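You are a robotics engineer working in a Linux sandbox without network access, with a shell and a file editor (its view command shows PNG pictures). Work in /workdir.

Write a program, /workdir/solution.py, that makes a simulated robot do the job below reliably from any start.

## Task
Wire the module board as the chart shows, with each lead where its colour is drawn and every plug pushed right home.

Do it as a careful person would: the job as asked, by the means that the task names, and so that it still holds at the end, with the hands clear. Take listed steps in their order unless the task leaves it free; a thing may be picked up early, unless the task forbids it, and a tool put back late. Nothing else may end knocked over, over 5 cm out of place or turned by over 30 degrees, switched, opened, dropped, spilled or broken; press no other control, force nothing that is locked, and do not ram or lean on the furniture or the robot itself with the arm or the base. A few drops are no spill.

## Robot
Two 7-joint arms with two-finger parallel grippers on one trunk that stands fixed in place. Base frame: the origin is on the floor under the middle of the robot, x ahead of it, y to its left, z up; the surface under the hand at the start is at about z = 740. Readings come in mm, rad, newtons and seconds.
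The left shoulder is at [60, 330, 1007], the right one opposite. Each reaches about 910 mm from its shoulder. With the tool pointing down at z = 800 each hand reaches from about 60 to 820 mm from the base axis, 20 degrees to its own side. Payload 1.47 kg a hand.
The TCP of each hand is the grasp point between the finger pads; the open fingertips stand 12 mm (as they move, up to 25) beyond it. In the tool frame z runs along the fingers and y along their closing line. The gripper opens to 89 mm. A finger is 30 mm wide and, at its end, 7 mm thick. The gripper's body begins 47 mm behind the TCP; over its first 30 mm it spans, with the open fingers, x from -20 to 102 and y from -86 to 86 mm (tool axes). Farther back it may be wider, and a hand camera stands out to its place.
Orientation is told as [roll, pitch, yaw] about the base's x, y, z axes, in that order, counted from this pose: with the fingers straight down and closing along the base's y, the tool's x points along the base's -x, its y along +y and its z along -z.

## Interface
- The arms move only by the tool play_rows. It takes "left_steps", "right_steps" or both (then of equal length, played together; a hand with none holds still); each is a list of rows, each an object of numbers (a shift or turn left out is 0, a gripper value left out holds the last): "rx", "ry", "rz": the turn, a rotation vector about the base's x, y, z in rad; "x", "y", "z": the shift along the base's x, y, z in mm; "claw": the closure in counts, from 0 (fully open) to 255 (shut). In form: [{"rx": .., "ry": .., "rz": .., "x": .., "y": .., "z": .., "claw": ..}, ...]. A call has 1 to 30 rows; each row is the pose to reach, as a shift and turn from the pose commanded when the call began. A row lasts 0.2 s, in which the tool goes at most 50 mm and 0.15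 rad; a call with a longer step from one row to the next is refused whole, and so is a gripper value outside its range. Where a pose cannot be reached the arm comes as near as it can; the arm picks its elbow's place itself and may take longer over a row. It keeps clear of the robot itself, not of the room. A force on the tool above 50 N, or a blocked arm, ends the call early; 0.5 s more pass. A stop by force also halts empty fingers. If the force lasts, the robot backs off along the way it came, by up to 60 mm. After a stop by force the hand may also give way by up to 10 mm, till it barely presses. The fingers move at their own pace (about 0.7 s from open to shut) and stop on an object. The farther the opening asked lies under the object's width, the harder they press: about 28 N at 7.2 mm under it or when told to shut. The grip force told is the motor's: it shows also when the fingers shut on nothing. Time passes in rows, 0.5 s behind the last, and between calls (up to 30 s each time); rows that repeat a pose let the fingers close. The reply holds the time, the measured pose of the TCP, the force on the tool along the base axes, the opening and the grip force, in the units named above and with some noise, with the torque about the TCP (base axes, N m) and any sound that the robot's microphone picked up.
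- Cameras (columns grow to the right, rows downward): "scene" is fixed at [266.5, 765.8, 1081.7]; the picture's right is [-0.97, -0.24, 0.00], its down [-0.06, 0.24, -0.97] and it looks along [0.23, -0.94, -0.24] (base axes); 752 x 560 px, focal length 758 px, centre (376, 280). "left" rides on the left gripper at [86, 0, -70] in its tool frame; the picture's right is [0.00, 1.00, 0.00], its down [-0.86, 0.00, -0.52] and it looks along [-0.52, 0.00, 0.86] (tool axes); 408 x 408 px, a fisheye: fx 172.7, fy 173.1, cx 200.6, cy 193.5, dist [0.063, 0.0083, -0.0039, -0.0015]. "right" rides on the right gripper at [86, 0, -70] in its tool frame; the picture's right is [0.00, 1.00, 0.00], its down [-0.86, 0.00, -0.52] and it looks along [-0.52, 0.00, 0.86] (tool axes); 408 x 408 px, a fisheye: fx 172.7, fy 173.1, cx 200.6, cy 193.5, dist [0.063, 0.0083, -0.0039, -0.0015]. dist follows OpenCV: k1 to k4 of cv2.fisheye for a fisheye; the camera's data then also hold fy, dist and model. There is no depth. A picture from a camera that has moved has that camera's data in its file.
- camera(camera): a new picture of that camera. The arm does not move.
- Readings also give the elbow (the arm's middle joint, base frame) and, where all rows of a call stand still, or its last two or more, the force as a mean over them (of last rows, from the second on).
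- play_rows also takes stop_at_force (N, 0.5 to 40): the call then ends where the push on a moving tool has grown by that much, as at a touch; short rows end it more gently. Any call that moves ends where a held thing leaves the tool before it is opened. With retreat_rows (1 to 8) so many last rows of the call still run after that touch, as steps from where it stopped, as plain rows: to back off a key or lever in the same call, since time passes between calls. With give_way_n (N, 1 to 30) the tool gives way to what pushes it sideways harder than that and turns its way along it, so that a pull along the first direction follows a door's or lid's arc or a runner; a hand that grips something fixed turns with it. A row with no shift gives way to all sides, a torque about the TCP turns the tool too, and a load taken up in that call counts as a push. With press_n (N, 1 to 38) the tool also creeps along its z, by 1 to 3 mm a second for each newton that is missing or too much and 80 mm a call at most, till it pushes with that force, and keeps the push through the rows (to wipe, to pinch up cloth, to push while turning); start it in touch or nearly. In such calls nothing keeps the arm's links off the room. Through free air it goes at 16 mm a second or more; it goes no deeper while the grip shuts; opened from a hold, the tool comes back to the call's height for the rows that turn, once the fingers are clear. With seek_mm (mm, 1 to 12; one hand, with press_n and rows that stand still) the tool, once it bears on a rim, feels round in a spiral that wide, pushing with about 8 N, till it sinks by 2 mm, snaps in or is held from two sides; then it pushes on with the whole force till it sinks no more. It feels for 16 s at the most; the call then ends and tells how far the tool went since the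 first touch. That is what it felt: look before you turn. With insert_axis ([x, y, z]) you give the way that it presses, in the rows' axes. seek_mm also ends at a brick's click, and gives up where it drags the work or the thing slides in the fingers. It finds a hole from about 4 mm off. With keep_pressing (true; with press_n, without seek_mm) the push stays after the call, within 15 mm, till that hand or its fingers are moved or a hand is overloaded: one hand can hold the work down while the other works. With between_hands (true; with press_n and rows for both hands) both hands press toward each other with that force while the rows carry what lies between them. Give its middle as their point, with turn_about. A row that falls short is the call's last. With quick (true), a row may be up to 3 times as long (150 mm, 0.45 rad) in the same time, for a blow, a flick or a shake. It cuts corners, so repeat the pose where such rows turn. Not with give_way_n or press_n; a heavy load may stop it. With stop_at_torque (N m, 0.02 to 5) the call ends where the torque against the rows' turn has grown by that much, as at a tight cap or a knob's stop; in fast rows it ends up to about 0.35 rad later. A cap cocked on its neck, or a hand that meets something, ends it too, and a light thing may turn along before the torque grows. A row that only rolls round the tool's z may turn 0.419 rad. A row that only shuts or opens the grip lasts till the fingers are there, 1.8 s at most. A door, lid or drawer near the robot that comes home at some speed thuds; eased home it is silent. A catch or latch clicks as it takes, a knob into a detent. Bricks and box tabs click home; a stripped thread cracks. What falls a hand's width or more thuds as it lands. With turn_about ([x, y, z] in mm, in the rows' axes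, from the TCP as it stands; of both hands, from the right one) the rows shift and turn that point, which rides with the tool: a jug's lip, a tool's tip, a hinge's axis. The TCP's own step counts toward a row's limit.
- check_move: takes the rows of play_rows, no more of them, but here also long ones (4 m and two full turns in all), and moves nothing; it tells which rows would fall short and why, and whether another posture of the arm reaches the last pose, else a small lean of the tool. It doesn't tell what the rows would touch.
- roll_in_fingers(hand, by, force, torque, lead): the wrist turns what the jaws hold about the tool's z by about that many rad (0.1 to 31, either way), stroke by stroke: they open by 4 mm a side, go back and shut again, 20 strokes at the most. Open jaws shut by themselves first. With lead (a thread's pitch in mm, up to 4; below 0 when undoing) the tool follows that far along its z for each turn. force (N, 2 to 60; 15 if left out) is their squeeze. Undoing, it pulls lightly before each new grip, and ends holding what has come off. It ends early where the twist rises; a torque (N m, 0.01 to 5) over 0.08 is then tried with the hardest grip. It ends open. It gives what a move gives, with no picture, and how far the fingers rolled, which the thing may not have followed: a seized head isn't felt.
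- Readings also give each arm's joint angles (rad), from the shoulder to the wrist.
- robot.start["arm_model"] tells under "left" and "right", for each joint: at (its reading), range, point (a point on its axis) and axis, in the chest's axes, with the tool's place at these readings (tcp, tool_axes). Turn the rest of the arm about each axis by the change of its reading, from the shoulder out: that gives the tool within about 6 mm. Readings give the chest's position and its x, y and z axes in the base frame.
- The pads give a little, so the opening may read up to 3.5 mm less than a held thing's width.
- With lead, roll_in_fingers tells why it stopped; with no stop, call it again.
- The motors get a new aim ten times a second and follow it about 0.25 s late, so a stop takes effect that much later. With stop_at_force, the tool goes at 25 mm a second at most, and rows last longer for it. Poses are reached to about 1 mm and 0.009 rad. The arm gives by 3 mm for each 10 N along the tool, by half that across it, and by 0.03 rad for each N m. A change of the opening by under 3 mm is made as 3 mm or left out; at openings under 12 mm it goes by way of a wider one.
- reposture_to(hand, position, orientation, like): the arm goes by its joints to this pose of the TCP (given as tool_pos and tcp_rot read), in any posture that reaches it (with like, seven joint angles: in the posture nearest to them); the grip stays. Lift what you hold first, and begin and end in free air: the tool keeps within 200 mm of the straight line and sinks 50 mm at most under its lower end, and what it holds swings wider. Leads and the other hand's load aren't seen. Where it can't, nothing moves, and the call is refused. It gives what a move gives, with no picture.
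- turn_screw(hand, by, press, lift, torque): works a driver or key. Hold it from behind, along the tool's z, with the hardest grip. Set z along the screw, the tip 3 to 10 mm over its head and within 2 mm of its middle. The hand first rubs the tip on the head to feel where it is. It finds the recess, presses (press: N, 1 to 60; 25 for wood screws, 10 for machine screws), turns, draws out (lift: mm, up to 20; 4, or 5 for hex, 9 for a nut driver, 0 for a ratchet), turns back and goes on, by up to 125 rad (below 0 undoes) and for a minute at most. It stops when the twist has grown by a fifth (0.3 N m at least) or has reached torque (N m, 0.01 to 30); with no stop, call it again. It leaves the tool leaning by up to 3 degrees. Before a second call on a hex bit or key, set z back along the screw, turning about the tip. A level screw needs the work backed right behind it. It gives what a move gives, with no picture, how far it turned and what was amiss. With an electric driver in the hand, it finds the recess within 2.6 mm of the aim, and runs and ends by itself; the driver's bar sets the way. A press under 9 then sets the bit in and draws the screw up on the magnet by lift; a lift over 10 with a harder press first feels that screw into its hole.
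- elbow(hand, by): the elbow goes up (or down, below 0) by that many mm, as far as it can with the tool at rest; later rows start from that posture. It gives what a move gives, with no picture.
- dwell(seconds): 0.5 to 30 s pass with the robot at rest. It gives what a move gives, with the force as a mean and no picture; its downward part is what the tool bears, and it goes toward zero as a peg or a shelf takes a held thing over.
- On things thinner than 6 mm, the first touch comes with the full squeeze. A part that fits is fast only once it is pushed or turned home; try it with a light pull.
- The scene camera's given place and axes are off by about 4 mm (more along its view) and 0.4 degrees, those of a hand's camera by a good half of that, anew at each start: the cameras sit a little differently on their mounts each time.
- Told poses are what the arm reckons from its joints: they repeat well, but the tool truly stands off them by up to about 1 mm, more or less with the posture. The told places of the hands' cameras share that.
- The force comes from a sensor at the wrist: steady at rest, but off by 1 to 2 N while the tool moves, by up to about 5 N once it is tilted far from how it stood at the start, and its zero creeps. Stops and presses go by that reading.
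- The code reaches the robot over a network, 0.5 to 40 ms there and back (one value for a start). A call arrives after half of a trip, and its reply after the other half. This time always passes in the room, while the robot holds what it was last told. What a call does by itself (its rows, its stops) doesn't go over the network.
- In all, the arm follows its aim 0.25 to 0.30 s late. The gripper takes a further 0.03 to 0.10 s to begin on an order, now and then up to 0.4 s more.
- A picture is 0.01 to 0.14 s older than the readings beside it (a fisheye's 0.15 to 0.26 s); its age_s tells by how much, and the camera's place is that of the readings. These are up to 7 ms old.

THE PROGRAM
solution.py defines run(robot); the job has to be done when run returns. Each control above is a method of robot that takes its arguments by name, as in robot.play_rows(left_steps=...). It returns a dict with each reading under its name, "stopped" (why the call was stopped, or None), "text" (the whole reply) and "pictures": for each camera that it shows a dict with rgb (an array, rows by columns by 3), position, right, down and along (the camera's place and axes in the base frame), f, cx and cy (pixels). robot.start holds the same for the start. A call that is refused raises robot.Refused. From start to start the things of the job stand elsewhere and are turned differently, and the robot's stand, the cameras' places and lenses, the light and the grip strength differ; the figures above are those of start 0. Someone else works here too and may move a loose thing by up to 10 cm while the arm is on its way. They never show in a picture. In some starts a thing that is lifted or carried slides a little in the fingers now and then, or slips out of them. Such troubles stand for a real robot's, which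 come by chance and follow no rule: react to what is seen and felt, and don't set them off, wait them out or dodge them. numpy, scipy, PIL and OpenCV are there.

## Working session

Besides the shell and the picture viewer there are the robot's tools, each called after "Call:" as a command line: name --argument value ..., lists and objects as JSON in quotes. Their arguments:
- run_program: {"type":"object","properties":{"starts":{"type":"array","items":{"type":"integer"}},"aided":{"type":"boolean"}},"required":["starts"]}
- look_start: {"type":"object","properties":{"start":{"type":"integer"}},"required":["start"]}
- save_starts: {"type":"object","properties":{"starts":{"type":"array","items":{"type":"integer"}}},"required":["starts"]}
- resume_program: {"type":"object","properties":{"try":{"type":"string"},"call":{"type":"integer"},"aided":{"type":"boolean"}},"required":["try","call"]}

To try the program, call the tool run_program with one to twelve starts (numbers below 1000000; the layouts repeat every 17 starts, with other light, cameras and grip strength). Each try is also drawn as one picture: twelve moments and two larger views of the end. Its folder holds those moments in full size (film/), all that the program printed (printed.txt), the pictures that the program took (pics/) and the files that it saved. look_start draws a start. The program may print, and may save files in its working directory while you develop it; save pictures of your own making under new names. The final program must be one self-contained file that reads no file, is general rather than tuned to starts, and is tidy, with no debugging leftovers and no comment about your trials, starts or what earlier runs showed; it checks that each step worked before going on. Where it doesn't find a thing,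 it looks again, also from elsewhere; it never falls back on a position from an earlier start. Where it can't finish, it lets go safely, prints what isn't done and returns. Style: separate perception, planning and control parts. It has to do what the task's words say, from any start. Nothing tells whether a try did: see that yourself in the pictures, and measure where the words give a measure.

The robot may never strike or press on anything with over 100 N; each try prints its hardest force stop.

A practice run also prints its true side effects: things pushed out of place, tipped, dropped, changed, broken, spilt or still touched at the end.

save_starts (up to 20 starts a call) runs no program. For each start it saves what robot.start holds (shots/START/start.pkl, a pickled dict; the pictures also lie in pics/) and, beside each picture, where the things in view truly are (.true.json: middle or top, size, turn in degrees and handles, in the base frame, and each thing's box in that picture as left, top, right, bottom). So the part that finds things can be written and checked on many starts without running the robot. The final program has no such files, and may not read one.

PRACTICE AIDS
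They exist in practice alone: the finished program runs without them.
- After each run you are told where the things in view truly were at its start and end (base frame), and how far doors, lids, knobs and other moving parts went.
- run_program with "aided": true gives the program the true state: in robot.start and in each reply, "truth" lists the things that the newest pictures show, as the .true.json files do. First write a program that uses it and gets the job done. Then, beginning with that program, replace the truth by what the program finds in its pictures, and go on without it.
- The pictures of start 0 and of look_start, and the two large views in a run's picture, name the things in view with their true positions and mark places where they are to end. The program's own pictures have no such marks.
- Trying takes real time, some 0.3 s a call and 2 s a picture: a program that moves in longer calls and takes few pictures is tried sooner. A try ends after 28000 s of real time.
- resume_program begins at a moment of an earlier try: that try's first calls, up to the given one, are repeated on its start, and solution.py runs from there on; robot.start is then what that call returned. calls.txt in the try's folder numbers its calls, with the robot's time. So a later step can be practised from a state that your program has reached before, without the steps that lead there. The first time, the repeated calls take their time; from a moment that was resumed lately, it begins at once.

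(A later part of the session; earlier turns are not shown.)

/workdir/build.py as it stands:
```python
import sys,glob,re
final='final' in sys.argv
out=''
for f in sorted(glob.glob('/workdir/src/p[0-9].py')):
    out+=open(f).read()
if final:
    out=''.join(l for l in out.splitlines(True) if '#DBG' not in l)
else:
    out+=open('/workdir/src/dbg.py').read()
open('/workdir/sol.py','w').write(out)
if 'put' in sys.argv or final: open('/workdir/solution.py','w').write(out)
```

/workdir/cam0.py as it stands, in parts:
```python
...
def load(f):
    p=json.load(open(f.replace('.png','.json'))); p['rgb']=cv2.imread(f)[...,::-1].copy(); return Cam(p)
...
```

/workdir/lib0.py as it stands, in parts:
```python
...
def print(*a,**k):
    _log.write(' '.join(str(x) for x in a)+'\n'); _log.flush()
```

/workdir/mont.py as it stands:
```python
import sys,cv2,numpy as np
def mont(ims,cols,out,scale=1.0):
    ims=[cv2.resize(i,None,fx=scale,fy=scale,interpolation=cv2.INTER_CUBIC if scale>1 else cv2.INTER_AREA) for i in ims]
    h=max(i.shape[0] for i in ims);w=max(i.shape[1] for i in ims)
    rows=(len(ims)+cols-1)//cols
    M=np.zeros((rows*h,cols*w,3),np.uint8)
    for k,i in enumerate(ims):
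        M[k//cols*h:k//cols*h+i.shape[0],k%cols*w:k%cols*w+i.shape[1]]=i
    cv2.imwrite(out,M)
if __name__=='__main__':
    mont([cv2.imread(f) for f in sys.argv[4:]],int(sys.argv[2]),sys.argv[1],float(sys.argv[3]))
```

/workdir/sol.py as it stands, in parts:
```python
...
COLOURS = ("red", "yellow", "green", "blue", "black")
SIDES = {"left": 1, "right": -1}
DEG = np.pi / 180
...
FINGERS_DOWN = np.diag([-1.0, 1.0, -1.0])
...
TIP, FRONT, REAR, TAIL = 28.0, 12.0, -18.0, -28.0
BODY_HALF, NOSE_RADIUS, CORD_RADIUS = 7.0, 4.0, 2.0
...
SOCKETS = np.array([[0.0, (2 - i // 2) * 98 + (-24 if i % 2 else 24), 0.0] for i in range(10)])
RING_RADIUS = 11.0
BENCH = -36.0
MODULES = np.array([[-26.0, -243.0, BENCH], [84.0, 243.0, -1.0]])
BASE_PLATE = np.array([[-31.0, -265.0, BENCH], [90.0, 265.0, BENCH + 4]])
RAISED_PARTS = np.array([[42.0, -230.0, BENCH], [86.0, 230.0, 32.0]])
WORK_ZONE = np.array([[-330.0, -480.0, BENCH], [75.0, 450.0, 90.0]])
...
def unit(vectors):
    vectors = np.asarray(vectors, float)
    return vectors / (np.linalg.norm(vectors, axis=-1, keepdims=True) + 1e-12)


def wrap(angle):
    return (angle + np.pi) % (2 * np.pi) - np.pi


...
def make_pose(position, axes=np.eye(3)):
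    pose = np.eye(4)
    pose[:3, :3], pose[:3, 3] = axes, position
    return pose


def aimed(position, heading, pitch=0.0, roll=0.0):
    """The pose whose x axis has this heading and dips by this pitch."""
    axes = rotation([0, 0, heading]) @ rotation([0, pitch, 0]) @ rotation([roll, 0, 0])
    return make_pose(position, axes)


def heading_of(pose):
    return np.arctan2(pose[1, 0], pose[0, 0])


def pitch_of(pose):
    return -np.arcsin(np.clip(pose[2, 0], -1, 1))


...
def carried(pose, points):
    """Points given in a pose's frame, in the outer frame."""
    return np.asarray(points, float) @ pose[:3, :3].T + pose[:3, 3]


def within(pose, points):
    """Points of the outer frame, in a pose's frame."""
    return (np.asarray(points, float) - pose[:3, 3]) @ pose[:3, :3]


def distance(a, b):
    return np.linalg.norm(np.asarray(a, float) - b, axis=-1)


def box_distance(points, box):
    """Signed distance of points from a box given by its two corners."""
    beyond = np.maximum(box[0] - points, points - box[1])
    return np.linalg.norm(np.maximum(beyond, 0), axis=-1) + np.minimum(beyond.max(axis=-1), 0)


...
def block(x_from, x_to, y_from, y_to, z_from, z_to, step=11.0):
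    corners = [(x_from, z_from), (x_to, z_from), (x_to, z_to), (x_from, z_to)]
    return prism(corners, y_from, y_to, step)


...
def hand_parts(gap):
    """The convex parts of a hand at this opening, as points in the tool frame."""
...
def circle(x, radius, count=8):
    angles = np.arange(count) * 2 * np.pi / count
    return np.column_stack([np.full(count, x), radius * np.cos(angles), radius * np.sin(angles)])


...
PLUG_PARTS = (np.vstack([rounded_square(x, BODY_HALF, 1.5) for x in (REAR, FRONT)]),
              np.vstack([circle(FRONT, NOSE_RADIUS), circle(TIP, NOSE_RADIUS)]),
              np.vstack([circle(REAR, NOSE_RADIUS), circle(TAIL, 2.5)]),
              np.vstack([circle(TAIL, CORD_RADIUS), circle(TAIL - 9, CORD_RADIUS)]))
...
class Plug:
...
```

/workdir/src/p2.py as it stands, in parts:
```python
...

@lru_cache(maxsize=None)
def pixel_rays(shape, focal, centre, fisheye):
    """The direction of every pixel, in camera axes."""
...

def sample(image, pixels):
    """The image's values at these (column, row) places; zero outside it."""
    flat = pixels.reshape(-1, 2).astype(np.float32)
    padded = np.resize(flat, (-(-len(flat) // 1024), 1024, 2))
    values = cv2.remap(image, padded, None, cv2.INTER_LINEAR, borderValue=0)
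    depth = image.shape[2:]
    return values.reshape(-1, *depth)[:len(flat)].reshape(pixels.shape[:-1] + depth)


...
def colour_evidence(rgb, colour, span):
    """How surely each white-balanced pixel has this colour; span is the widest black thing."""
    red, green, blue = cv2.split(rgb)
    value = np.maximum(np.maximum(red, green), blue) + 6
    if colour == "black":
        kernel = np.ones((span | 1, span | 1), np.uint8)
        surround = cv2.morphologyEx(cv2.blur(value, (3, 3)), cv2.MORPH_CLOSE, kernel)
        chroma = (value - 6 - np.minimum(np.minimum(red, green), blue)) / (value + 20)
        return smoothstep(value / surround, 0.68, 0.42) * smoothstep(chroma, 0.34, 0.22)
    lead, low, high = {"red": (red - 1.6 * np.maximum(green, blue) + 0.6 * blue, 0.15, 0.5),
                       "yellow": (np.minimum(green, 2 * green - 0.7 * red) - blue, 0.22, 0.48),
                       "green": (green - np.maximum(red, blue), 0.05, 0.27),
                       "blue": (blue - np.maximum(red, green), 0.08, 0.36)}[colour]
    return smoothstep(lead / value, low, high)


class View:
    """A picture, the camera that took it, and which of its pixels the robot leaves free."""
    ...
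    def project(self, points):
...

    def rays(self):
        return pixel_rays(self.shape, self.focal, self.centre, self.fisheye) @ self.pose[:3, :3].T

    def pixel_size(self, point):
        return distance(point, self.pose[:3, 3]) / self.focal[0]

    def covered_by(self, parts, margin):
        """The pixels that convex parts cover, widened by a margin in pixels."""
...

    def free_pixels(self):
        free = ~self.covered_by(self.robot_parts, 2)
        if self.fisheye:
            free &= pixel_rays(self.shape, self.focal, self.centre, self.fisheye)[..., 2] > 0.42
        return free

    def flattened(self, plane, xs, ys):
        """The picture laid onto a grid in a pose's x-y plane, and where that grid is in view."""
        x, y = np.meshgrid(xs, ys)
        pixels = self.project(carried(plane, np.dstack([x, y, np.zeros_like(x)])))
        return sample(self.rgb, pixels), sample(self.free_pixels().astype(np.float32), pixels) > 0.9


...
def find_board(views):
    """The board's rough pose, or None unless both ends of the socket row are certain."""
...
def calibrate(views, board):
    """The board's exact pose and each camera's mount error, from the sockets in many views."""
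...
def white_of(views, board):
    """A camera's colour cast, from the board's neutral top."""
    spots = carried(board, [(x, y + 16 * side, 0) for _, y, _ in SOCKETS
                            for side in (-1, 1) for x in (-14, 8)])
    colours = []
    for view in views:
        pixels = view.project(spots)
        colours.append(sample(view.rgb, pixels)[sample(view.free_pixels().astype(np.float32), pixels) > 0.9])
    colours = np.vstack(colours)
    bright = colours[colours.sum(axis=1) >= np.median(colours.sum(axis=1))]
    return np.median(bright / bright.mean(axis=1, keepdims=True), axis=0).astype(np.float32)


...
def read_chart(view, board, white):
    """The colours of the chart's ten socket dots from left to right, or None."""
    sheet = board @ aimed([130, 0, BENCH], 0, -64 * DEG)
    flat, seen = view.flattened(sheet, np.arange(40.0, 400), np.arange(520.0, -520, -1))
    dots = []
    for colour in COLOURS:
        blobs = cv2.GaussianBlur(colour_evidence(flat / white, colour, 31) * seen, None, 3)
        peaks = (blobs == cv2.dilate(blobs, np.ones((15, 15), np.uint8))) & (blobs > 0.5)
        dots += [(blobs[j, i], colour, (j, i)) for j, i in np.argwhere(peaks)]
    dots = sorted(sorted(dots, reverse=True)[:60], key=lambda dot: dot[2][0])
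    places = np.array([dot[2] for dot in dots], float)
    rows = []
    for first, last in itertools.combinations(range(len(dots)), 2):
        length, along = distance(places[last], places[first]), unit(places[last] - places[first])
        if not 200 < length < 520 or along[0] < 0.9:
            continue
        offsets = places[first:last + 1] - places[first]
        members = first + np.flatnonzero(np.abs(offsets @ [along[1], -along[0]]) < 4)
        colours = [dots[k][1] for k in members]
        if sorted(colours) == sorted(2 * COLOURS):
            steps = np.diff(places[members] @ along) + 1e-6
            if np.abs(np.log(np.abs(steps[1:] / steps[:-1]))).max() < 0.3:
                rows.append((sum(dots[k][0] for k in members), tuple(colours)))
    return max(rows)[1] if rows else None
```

View /workdir/v/m2.png

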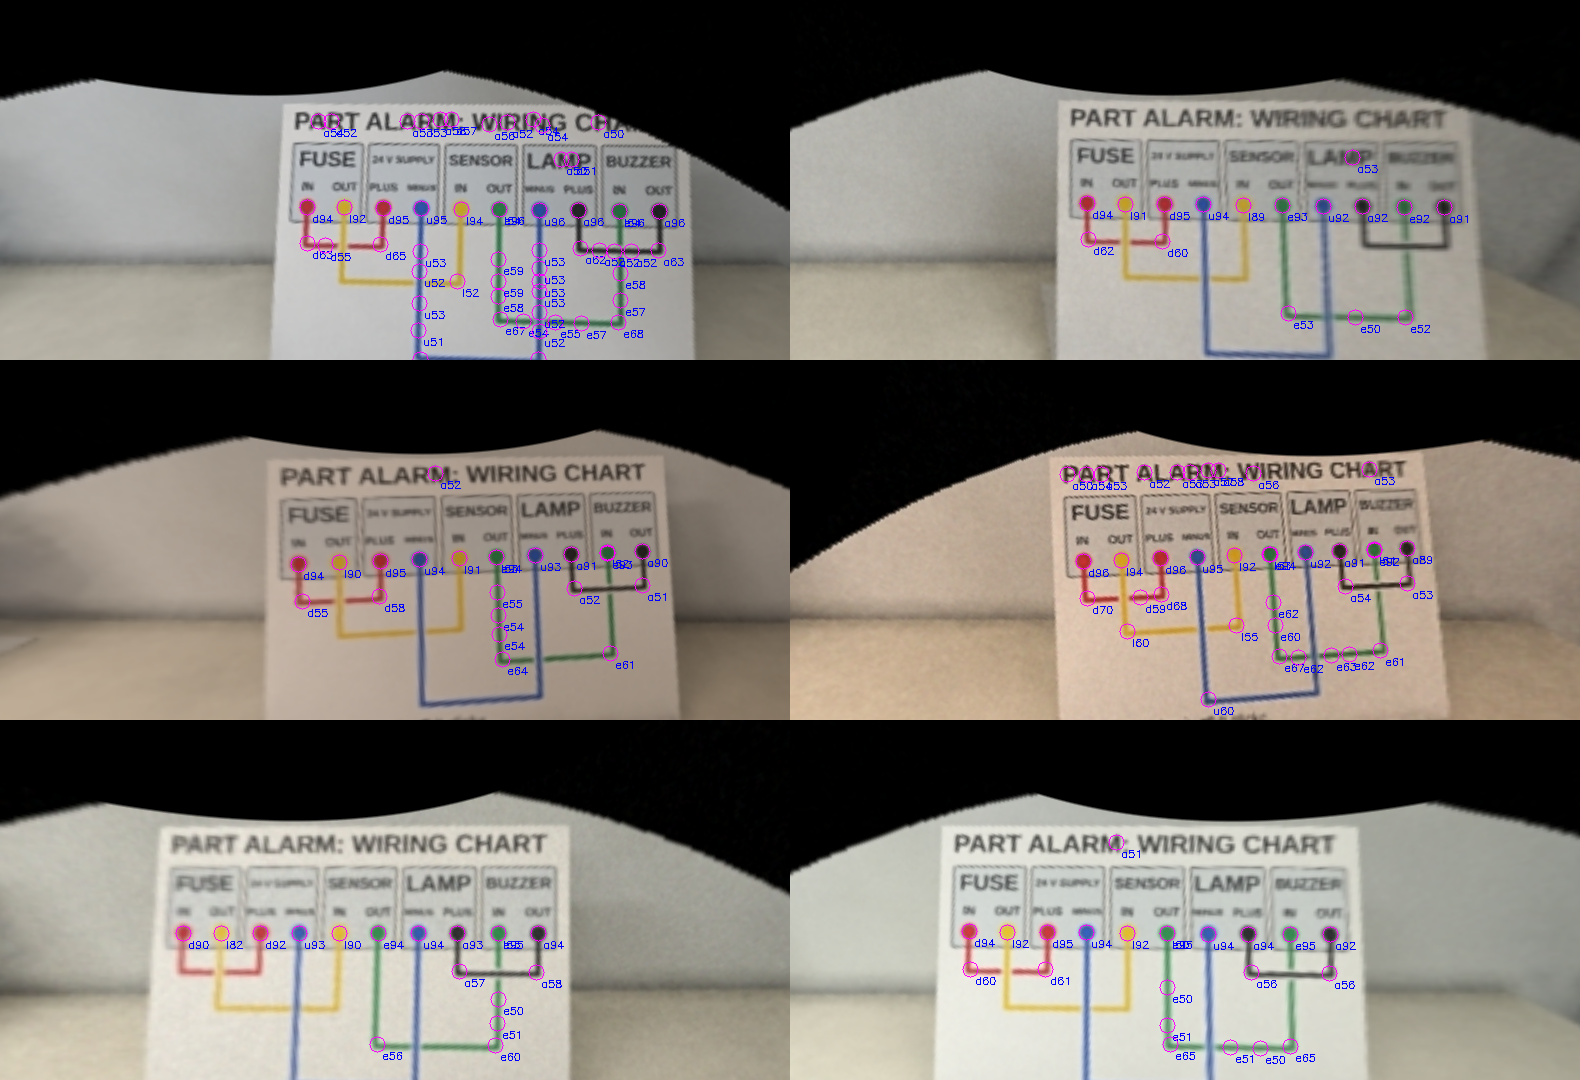

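```bash
cd /workdir && python3 - <<'EOF'
import re
s=open('src/p2.py').read()
a=s.index('@lru_cache(maxsize=None)\ndef pixel_rays'); b=s.index('def sample(')
s=s[:a]+s[b:]
s=s.replace('''    def rays(self):
        return pixel_rays(self.shape, self.focal, self.centre, self.fisheye) @ self.pose[:3, :3].T

''','')
s=s.replace('''    def free_pixels(self):
        free = ~self.covered_by(self.robot_parts, 2)
        if self.fisheye:
            free &= pixel_rays(self.shape, self.focal, self.centre, self.fisheye)[..., 2] > 0.42
        return free
''','''    def free_pixels(self):
        free = ~self.covered_by(self.robot_parts, 2)
        if self.fisheye:
            rows, columns = np.indices(self.shape)
            free &= np.hypot(columns - self.centre[0], rows - self.centre[1]) < 1.16 * self.focal[0]
        return free.astype(np.float32)
''')
s=s.replace('self.free_pixels().astype(np.float32)','self.free_pixels()').replace('view.free_pixels().astype(np.float32)','view.free_pixels()')
s=s.replace('''(red - 1.6 * np.maximum(green, blue) + 0.6 * blue, 0.15, 0.5)''','(red - np.maximum(green, blue), 0.24, 0.52)')
s=s.replace('(np.minimum(green, 2 * green - 0.7 * red) - blue, 0.22, 0.48)','(np.minimum(red, green) - blue, 0.22, 0.48)')
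s=s.replace('(blobs > 0.5)','(blobs > 0.65)')
s+='''

# ---- The plugs -----------------------------------------------------------------------

@lru_cache(maxsize=None)
def board_marks(colour):
    """The parts of the board that could pass for a plug of this colour, in the board's frame."""
    edges = np.linspace(MODULES[0, 1], MODULES[1, 1], 11)
    marks = [circle(0, RING_RADIUS + 1, 12)[:, ::-1] + socket for socket in SOCKETS]
    marks += [block(*RAISED_PARTS[:, 0], a, b, 0, RAISED_PARTS[1, 2], 50)
              for a, b in zip(edges, edges[1:])]
    if colour in ("black", "blue"):
        marks += [block(BASE_PLATE[0, 0], MODULES[0, 0], a, b, BENCH, -2, 50)
                  for a, b in zip(edges, edges[1:])]
        marks += [block(*MODULES[:, 0], y - 2, y + 2, -3 if abs(y) < 200 else BENCH, -2, 50)
                  for y in edges[::2]]
    return marks


class Sight:
    """What one view shows of one colour, and where the view can tell."""

    def __init__(self, view, colour, white, board, ignore=()):
        self.view = view
        span = 17 if not view.fisheye else 13
        nearness = 450 / view.pixel_size(carried(board, [-100, 0, BENCH])) / view.focal[0]
        self.value = colour_evidence(view.rgb / white, colour, int(span * max(2.0, 1.6 * nearness)))
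        marks = [carried(board, mark) for mark in board_marks(colour)]
        marks += [carried(plug.pose, part) for plug in ignore for part in PLUG_PARTS]
        self.known = view.free_pixels() * ~view.covered_by(marks, 1)
        self.both = np.dstack([self.value * self.known, self.known])

    def at(self, points):
        """Evidence (times its certainty) and certainty at points in space."""
        return np.moveaxis(sample(self.both, self.view.project(points)), -1, 0)

    def weight(self, point):
        """How exactly this view places a thing at this point, per mm."""
        mount_error = 0.5 if self.view.fisheye else 1.5
        return 1 / np.hypot(mount_error, 0.5 * self.view.pixel_size(point))


def likely_middles(sights, board):
    """Points that look like the inside of a plug's body from every view that shows them."""
    step = 3.0
    x, y = np.meshgrid(*(np.arange(low, high, step) for low, high in WORK_ZONE.T[:2]))
    found = []
    for height in BENCH + BODY_HALF + np.array([0, 6, 13, 20, 28, 36, 45, 55, 67, 80]):
        points = carried(board, np.dstack([x, y, np.full_like(x, height)]))
        shown = np.array([[cv2.GaussianBlur(layer, None, 3.5 / step) for layer in sight.at(points)]
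                          for sight in sights])
        lacking = (shown[:, 1] - shown[:, 0]).max(axis=0)
        score = shown[:, 0].sum(axis=0) / (shown[:, 1].sum(axis=0) + 0.3) - 0.5 * lacking
        clear = box_distance(within(board, points), MODULES) > BODY_HALF - 3
        good = clear & (score > 0.36) & (score > cv2.dilate(score, np.ones((5, 5), np.uint8)) - 0.08)
        found.append(np.column_stack([points[good], score[good] - 0.002 * (height - BENCH)]))
    found = np.vstack(found)
    return found[np.argsort(-found[:, 3])[:260], :3]


# Probes on and around a plug: along its axis, across it, and whether the plug is there.
PROBES = np.array([(s, across, 1) for s in (-14, -3, 8) for across in (-4, 4)]
                  + [(s, 0, 1) for s in (-34, -24, 16, 20, 25)]
                  + [(s, side * across, -1) for side in (-1, 1)
                     for s, across in ((-27, 8), (-12, 13), (6, 13), (22, 9))]
                  + [(35, 0, -1), (39, 0, -1)], float)


def plug_guesses(sights, board):
    """Rough plug poses as (score, middle, heading, pitch), the best first."""
    middles = likely_middles(sights, board)
    if not len(middles):
        return []
    angles = np.array([(heading, pitch * DEG) for pitch in (-40, -20, 0, 20, 40, 60, 80)
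                       for heading in np.arange(0, 360, 12 / np.cos(pitch * DEG)) * DEG])
    axes = Rotation.from_euler("ZY", angles).apply([1, 0, 0])
    total, weight = np.zeros((2, len(middles), len(axes)))
    for sight in sights:
        across = np.cross(axes, unit(middles - sight.view.pose[:3, 3])[:, None])
        points = (middles[:, None, None] + axes[:, None] * PROBES[:, :1]
                  + unit(across)[:, :, None] * PROBES[:, 1:2])
        value, known = sight.at(points)
        trust = sight.weight(middles)[:, None] * np.linalg.norm(across, axis=-1)
        total += trust * ((2 * value - known) @ PROBES[:, 2])
        weight += trust * (0.7 * known.sum(axis=-1) + 0.3 * len(PROBES))
    height = within(board, middles)[:, 2:] - BENCH - BODY_HALF
    sunk = np.maximum(0, TIP * np.abs(axes[:, 2]) - 4 - height)
    score = total / weight - 0.02 * sunk - 0.001 * height - 0.05 * np.abs(axes[:, 2])
    best = score.argmax(axis=1)
    return sorted(((score[k, b], middles[k], *angles[b]) for k, b in enumerate(best)),
                  key=lambda guess: -guess[0])


def outline_distance(view, pose, pixels):
    """How many pixels outside a plug's outline these pixels are."""
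    nearest = np.inf
    for part in PLUG_PARTS:
        corners = view.project(carried(pose, part))
        corners = corners[cv2.convexHull(corners.astype(np.float32), returnPoints=False).ravel()]
        outward = unit(np.roll(corners, -1, axis=0) - corners)[:, ::-1] * [1, -1]
        nearest = np.minimum(nearest, (pixels @ outward.T - (corners * outward).sum(axis=1)).max(axis=1))
    return nearest


class Patch:
    """The pixels of a sight around a plug, for comparing them with the plug's outline."""

    def __init__(self, sight, pose):
        view = self.view = sight.view
        margin = 1.5 + 4 / view.pixel_size(pose[:3, 3])
        corners = view.project(carried(pose, np.vstack(PLUG_PARTS[:3])))
        low = np.clip(corners.min(axis=0) - margin, 0, view.shape[::-1]).astype(int)
        high = np.clip(corners.max(axis=0) + margin + 1, 0, view.shape[::-1]).astype(int)
        pixels = np.mgrid[low[0]:high[0], low[1]:high[1]].reshape(2, -1).T
        near = outline_distance(view, pose, pixels) < margin
        known = sight.known[pixels[:, 1], pixels[:, 0]] > 0
        self.pixels = pixels[near & known]
        self.value = sight.value[self.pixels[:, 1], self.pixels[:, 0]]
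        self.shown = len(self.pixels) / max(1, near.sum())
        self.trust = sight.weight(pose[:3, 3])
        self.scale = 0.25 * view.pixel_size(pose[:3, 3]) ** 1.5 * self.trust

    def outline(self, pose):
        return 0.5 - 0.5 * np.tanh(outline_distance(self.view, pose, self.pixels) / 1.1)

    def misses(self, pose):
        return self.scale * (self.outline(pose) - self.value)

    def match(self, pose):
        outline = self.outline(pose)
        common = np.minimum(outline, self.value).sum()
        return common / (outline.sum() + 0.5 * (self.value.sum() - common) + 1e-6)


def fit_outline(sights, pose_of, spread):
    """Fit pose_of(values) to the sights, each value being about zero within its spread."""
    values = np.zeros(len(spread))
    for _ in range(2):
        patches = [Patch(sight, pose_of(values)) for sight in sights]
        patches = [patch for patch in patches if patch.shown > 0.15]

        def misses(scaled):
            pose = pose_of(scaled * spread)
            return np.concatenate([patch.misses(pose) for patch in patches] + [scaled])

        values = spread * least_squares(misses, values / spread, diff_step=None, x_scale=1.0,
                                        ftol=2e-3, max_nfev=10).x
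    pose = pose_of(values)
    trust = [patch.trust * patch.shown for patch in patches]
    match = np.dot(trust, [patch.match(pose) for patch in patches]) / (sum(trust) + 0.03)
    return pose, match


def fit_plug(sights, board, middle, heading, pitch):
    """The plug pose near a guess that fits the sights best, and how well it matches them."""
    pose, match = fit_outline(
        sights, lambda v: aimed(middle + v[:3], heading + v[3], pitch + v[4], v[5]),
        np.array([8, 8, 4, 0.4, 0.2, 0.15]))
    resting = board[2, 3] + BENCH + BODY_HALF
    if pose[2, 3] - resting + 0.5 * TIP * abs(pose[2, 0]) < 3:
        start, heading = np.r_[pose[:2, 3], resting], heading_of(pose)
        pose, match = fit_outline(
            sights, lambda v: aimed(start + [v[0], v[1], 0], heading + v[2]), np.array([8, 8, 0.4]))
    return pose, match


def fit_either_way(colour, sights, board, middle, heading, pitch):
    """The better of the fits with the nose at the one end or at the other."""
    ahead = fit_plug(sights, board, middle, heading, pitch)
    pose = ahead[0]
    behind = fit_plug(sights, board, carried(pose, [FRONT + REAR, 0, 0]),
                      heading_of(pose) + np.pi, -pitch_of(pose))
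    return Plug(colour, *max(ahead, behind, key=lambda fit: fit[1]))


def find_plugs(colour, sights, board, count):
    """Up to so many loose plugs of a colour, the surest first."""
    guesses, plugs = plug_guesses(sights, board), []
    for _ in range(count + 2):
        if not guesses or guesses[0][0] < 0.3 or sum(p.match > 0.75 for p in plugs) >= count:
            break
        _, middle, heading, pitch = guesses[0]
        plug = fit_either_way(colour, sights, board, middle, heading, pitch)
        if plug.match > 0.55 and all(distance(plug.middle, p.middle) > 11 for p in plugs):
            plugs.append(plug)
        taken = np.array([[REAR - 4, -10, -14], [FRONT + 6, 10, 14]])
        guesses = [guess for guess in guesses if distance(guess[1], middle) > 8
                   and box_distance(within(plug.pose, guess[1]), taken) > 0]
    return sorted(plugs, key=lambda plug: -plug.match)[:count]
'''
open('src/p2.py','w').write(s)
EOF
python3 build.py; cat > t3.py <<'EOF'
from sol import *
import glob,json,pickle,time
from mont import mont
np.set_printoptions(precision=2,suppress=True,linewidth=200)
def tool(r,h): return make_pose(r[h+'_tool_pos'],Rotation.from_euler('xyz',r[h+'_tcp_rot']).as_matrix()@FINGERS_DOWN)
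def parts(r): return [carried(tool(r,h),p) for h in SIDES for p in hand_parts(round(r[h+'_finger_gap']))]
ims=[]
for s in (0,8,11):
    vs=[]
    for f in sorted(glob.glob(f'runs/007_start{s}/p0*.pkl')):
        r,last=pickle.load(open(f,'rb')); c=list(r['pictures'])[0]; vs.append(View(c,r['pictures'][c],parts(last)))
    st=pickle.load(open(f'shots/{s}/start.pkl','rb')); sv=[View(c,p,parts(st)) for c,p in st['pictures'].items()]
    T=[t for t in json.load(open(f'shots/{s}/pics/000_scene.true.json'))['things'] if t['name'].endswith('plug')]
    b=find_board(sv)
    b,m,u,e=calibrate(vs+sv,b)
    W={c:white_of([v for v in vs+sv if v.camera==c],b) for c in m}
    print(Counter(read_chart(v,b,W[v.camera]) for v in vs+sv))
    for use in ([vs[8],sv[0]],[vs[6],vs[13],sv[0]]):
      for c in COLOURS:
        t=time.time(); S=[Sight(v,c,W[v.camera],b) for v in use]; t1=time.time()
        P=find_plugs(c,S,b,2); t2=time.time()
        out=''
        for p in P:
            q=min((t for t in T if t['name']==c+' plug'),key=lambda t:distance(t['centre'],p.middle))
            out+=f" | d={p.middle-q['centre']} dh={wrap(heading_of(p.pose)-(q['yaw']+90)*DEG)/DEG:.0f} p={pitch_of(p.pose)/DEG:.0f} m={p.match:.2f}"
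        print(s,c,f'{t1-t:.2f} {t2-t1:.2f}',out)
EOF
python3 t3.py
```

```text
Counter({None: 15, ('red', 'yellow', 'red', 'blue', 'yellow', 'green', 'blue', 'black', 'green', 'black'): 4})
0 red 0.02 0.41  | d=[-3.32 -1.76  0.77] dh=0 p=-0 m=0.80 | d=[-2.18 -1.61  0.77] dh=0 p=-0 m=0.79
0 yellow 0.01 0.61  | d=[-0.56 -0.33  0.77] dh=-1 p=-0 m=0.76 | d=[-0.12  0.29  0.77] dh=-1 p=-0 m=0.74
0 green 0.01 0.59  | d=[ 0.3  -1.09  0.77] dh=0 p=-0 m=0.75 | d=[-0.92 -1.05  0.77] dh=-0 p=-0 m=0.75
0 blue 0.02 0.44  | d=[-1.75 -0.69  0.77] dh=-1 p=-0 m=0.79 | d=[-0.91 -1.19  0.77] dh=-0 p=-0 m=0.78
0 black 0.02 0.34  | d=[-2.52 -1.77  0.77] dh=-0 p=-0 m=0.76 | d=[-2.05 -1.02  0.77] dh=0 p=-0 m=0.76
0 red 0.01 0.61  | d=[-3.37 -0.23  0.77] dh=-1 p=-0 m=0.81 | d=[-2.47  0.27  0.77] dh=0 p=-0 m=0.80
0 yellow 0.02 0.51  | d=[-0.99  1.05  0.77] dh=0 p=-0 m=0.79 | d=[-0.45  1.47  0.77] dh=1 p=-0 m=0.78
0 green 0.01 0.49  | d=[-0.7  -0.33  0.77] dh=0 p=-0 m=0.81 | d=[ 0.04 -0.18  0.77] dh=-0 p=-0 m=0.79
0 blue 0.02 0.50  | d=[-0.71  0.2   0.77] dh=0 p=-0 m=0.82 | d=[-1.55  0.72  0.77] dh=0 p=-0 m=0.82
0 black 0.02 0.50  | d=[-1.57 -0.58  0.77] dh=1 p=-0 m=0.78 | d=[-1.76 -0.02  0.77] dh=1 p=-0 m=0.76
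Counter({None: 13, ('red', 'yellow', 'red', 'blue', 'yellow', 'green', 'blue', 'black', 'green', 'black'): 6})
8 red 0.02 0.36  | d=[-2.4  -0.94 -0.22] dh=-0 p=-0 m=0.80 | d=[-1.95 -0.41 -0.22] dh=0 p=-0 m=0.80
8 yellow 0.01 0.30  | d=[-2.53 -0.77 -0.22] dh=64 p=-0 m=0.82 | d=[-3.21  0.87  2.01] dh=-90 p=7 m=0.80
8 green 0.01 0.38  | d=[-1.5  -0.74 -0.22] dh=-1 p=-0 m=0.81 | d=[-1.86 -0.23 -0.22] dh=-1 p=-0 m=0.81
8 blue 0.01 0.33  | d=[-2.58 -0.8  -0.22] dh=-0 p=-0 m=0.83 | d=[-2.76 -0.29 -0.22] dh=-0 p=-0 m=0.81
8 black 0.01 0.31  | d=[-3.38 -0.96 -0.22] dh=-0 p=-0 m=0.80 | d=[-1.74 -0.88 -0.22] dh=-0 p=-0 m=0.79
8 red 0.01 0.79  | d=[-2.21  1.4  -0.22] dh=-2 p=-0 m=0.76 | d=[-27.37  18.76  21.22] dh=-6 p=5 m=0.70
8 yellow 0.01 0.40  | d=[-2.28 -0.09 -0.22] dh=65 p=-0 m=0.80 | d=[-1.93  0.85  1.62] dh=-90 p=7 m=0.78
8 green 0.01 0.47  | d=[-1.88  0.72 -0.22] dh=0 p=-0 m=0.83 | d=[-1.65  0.36 -0.22] dh=-0 p=-0 m=0.82
8 blue 0.01 0.47  | d=[-2.79  0.5  -0.22] dh=0 p=-0 m=0.78 | d=[-2.75  1.09 -0.22] dh=2 p=-0 m=0.77
8 black 0.02 0.61  | d=[-2.42  2.03 -0.22] dh=-1 p=-0 m=0.77 | d=[-3.34  1.32 -0.22] dh=-4 p=-0 m=0.76
Counter({None: 14, ('red', 'yellow', 'red', 'blue', 'yellow', 'green', 'blue', 'black', 'green', 'black'): 5})
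11 red 0.01 0.38  | d=[-1.94 -0.09 -0.13] dh=1 p=-0 m=0.76 | d=[-2.17 -0.26 -0.13] dh=1 p=-0 m=0.76
11 yellow 0.01 0.37  | d=[-1.04 -1.38 -0.13] dh=-1 p=-0 m=0.78 | d=[ 0.09 -0.73 -0.13] dh=-1 p=-0 m=0.77
11 green 0.01 0.46  | d=[-0.42 -1.85 -0.13] dh=-0 p=-0 m=0.80 | d=[ 0.   -2.   -0.13] dh=-1 p=-0 m=0.79
11 blue 0.01 0.41  | d=[-0.4  -1.32 -0.13] dh=-0 p=-0 m=0.78 | d=[-1.5  -0.64 -0.13] dh=-0 p=-0 m=0.77
11 black 0.02 0.52  | d=[-0.4  -1.2  -0.13] dh=1 p=-0 m=0.78 | d=[-2.43 -0.26 -0.13] dh=0 p=-0 m=0.75
11 red 0.02 0.51  | d=[-1.46 -0.21 -0.13] dh=1 p=-0 m=0.79 | d=[-1.8  -0.54 -0.13] dh=0 p=-0 m=0.79
11 yellow 0.01 0.53  | d=[-1.16 -0.77 -0.13] dh=-0 p=-0 m=0.81 | d=[-0.32 -0.01 -0.13] dh=0 p=-0 m=0.79
11 green 0.02 0.53  | d=[-0.11 -1.82 -0.13] dh=0 p=-0 m=0.83 | d=[-0.39 -1.35 -0.13] dh=-0 p=-0 m=0.82
11 blue 0.02 0.46  | d=[-0.51 -0.67 -0.13] dh=1 p=-0 m=0.81 | d=[-1.76 -0.22 -0.13] dh=0 p=-0 m=0.81
11 black 0.02 1.00  | d=[-1.5  -0.62 -0.13] dh=-0 p=-0 m=0.78 | d=[-1.09 -1.05 -0.13] dh=-0 p=-0 m=0.74
```

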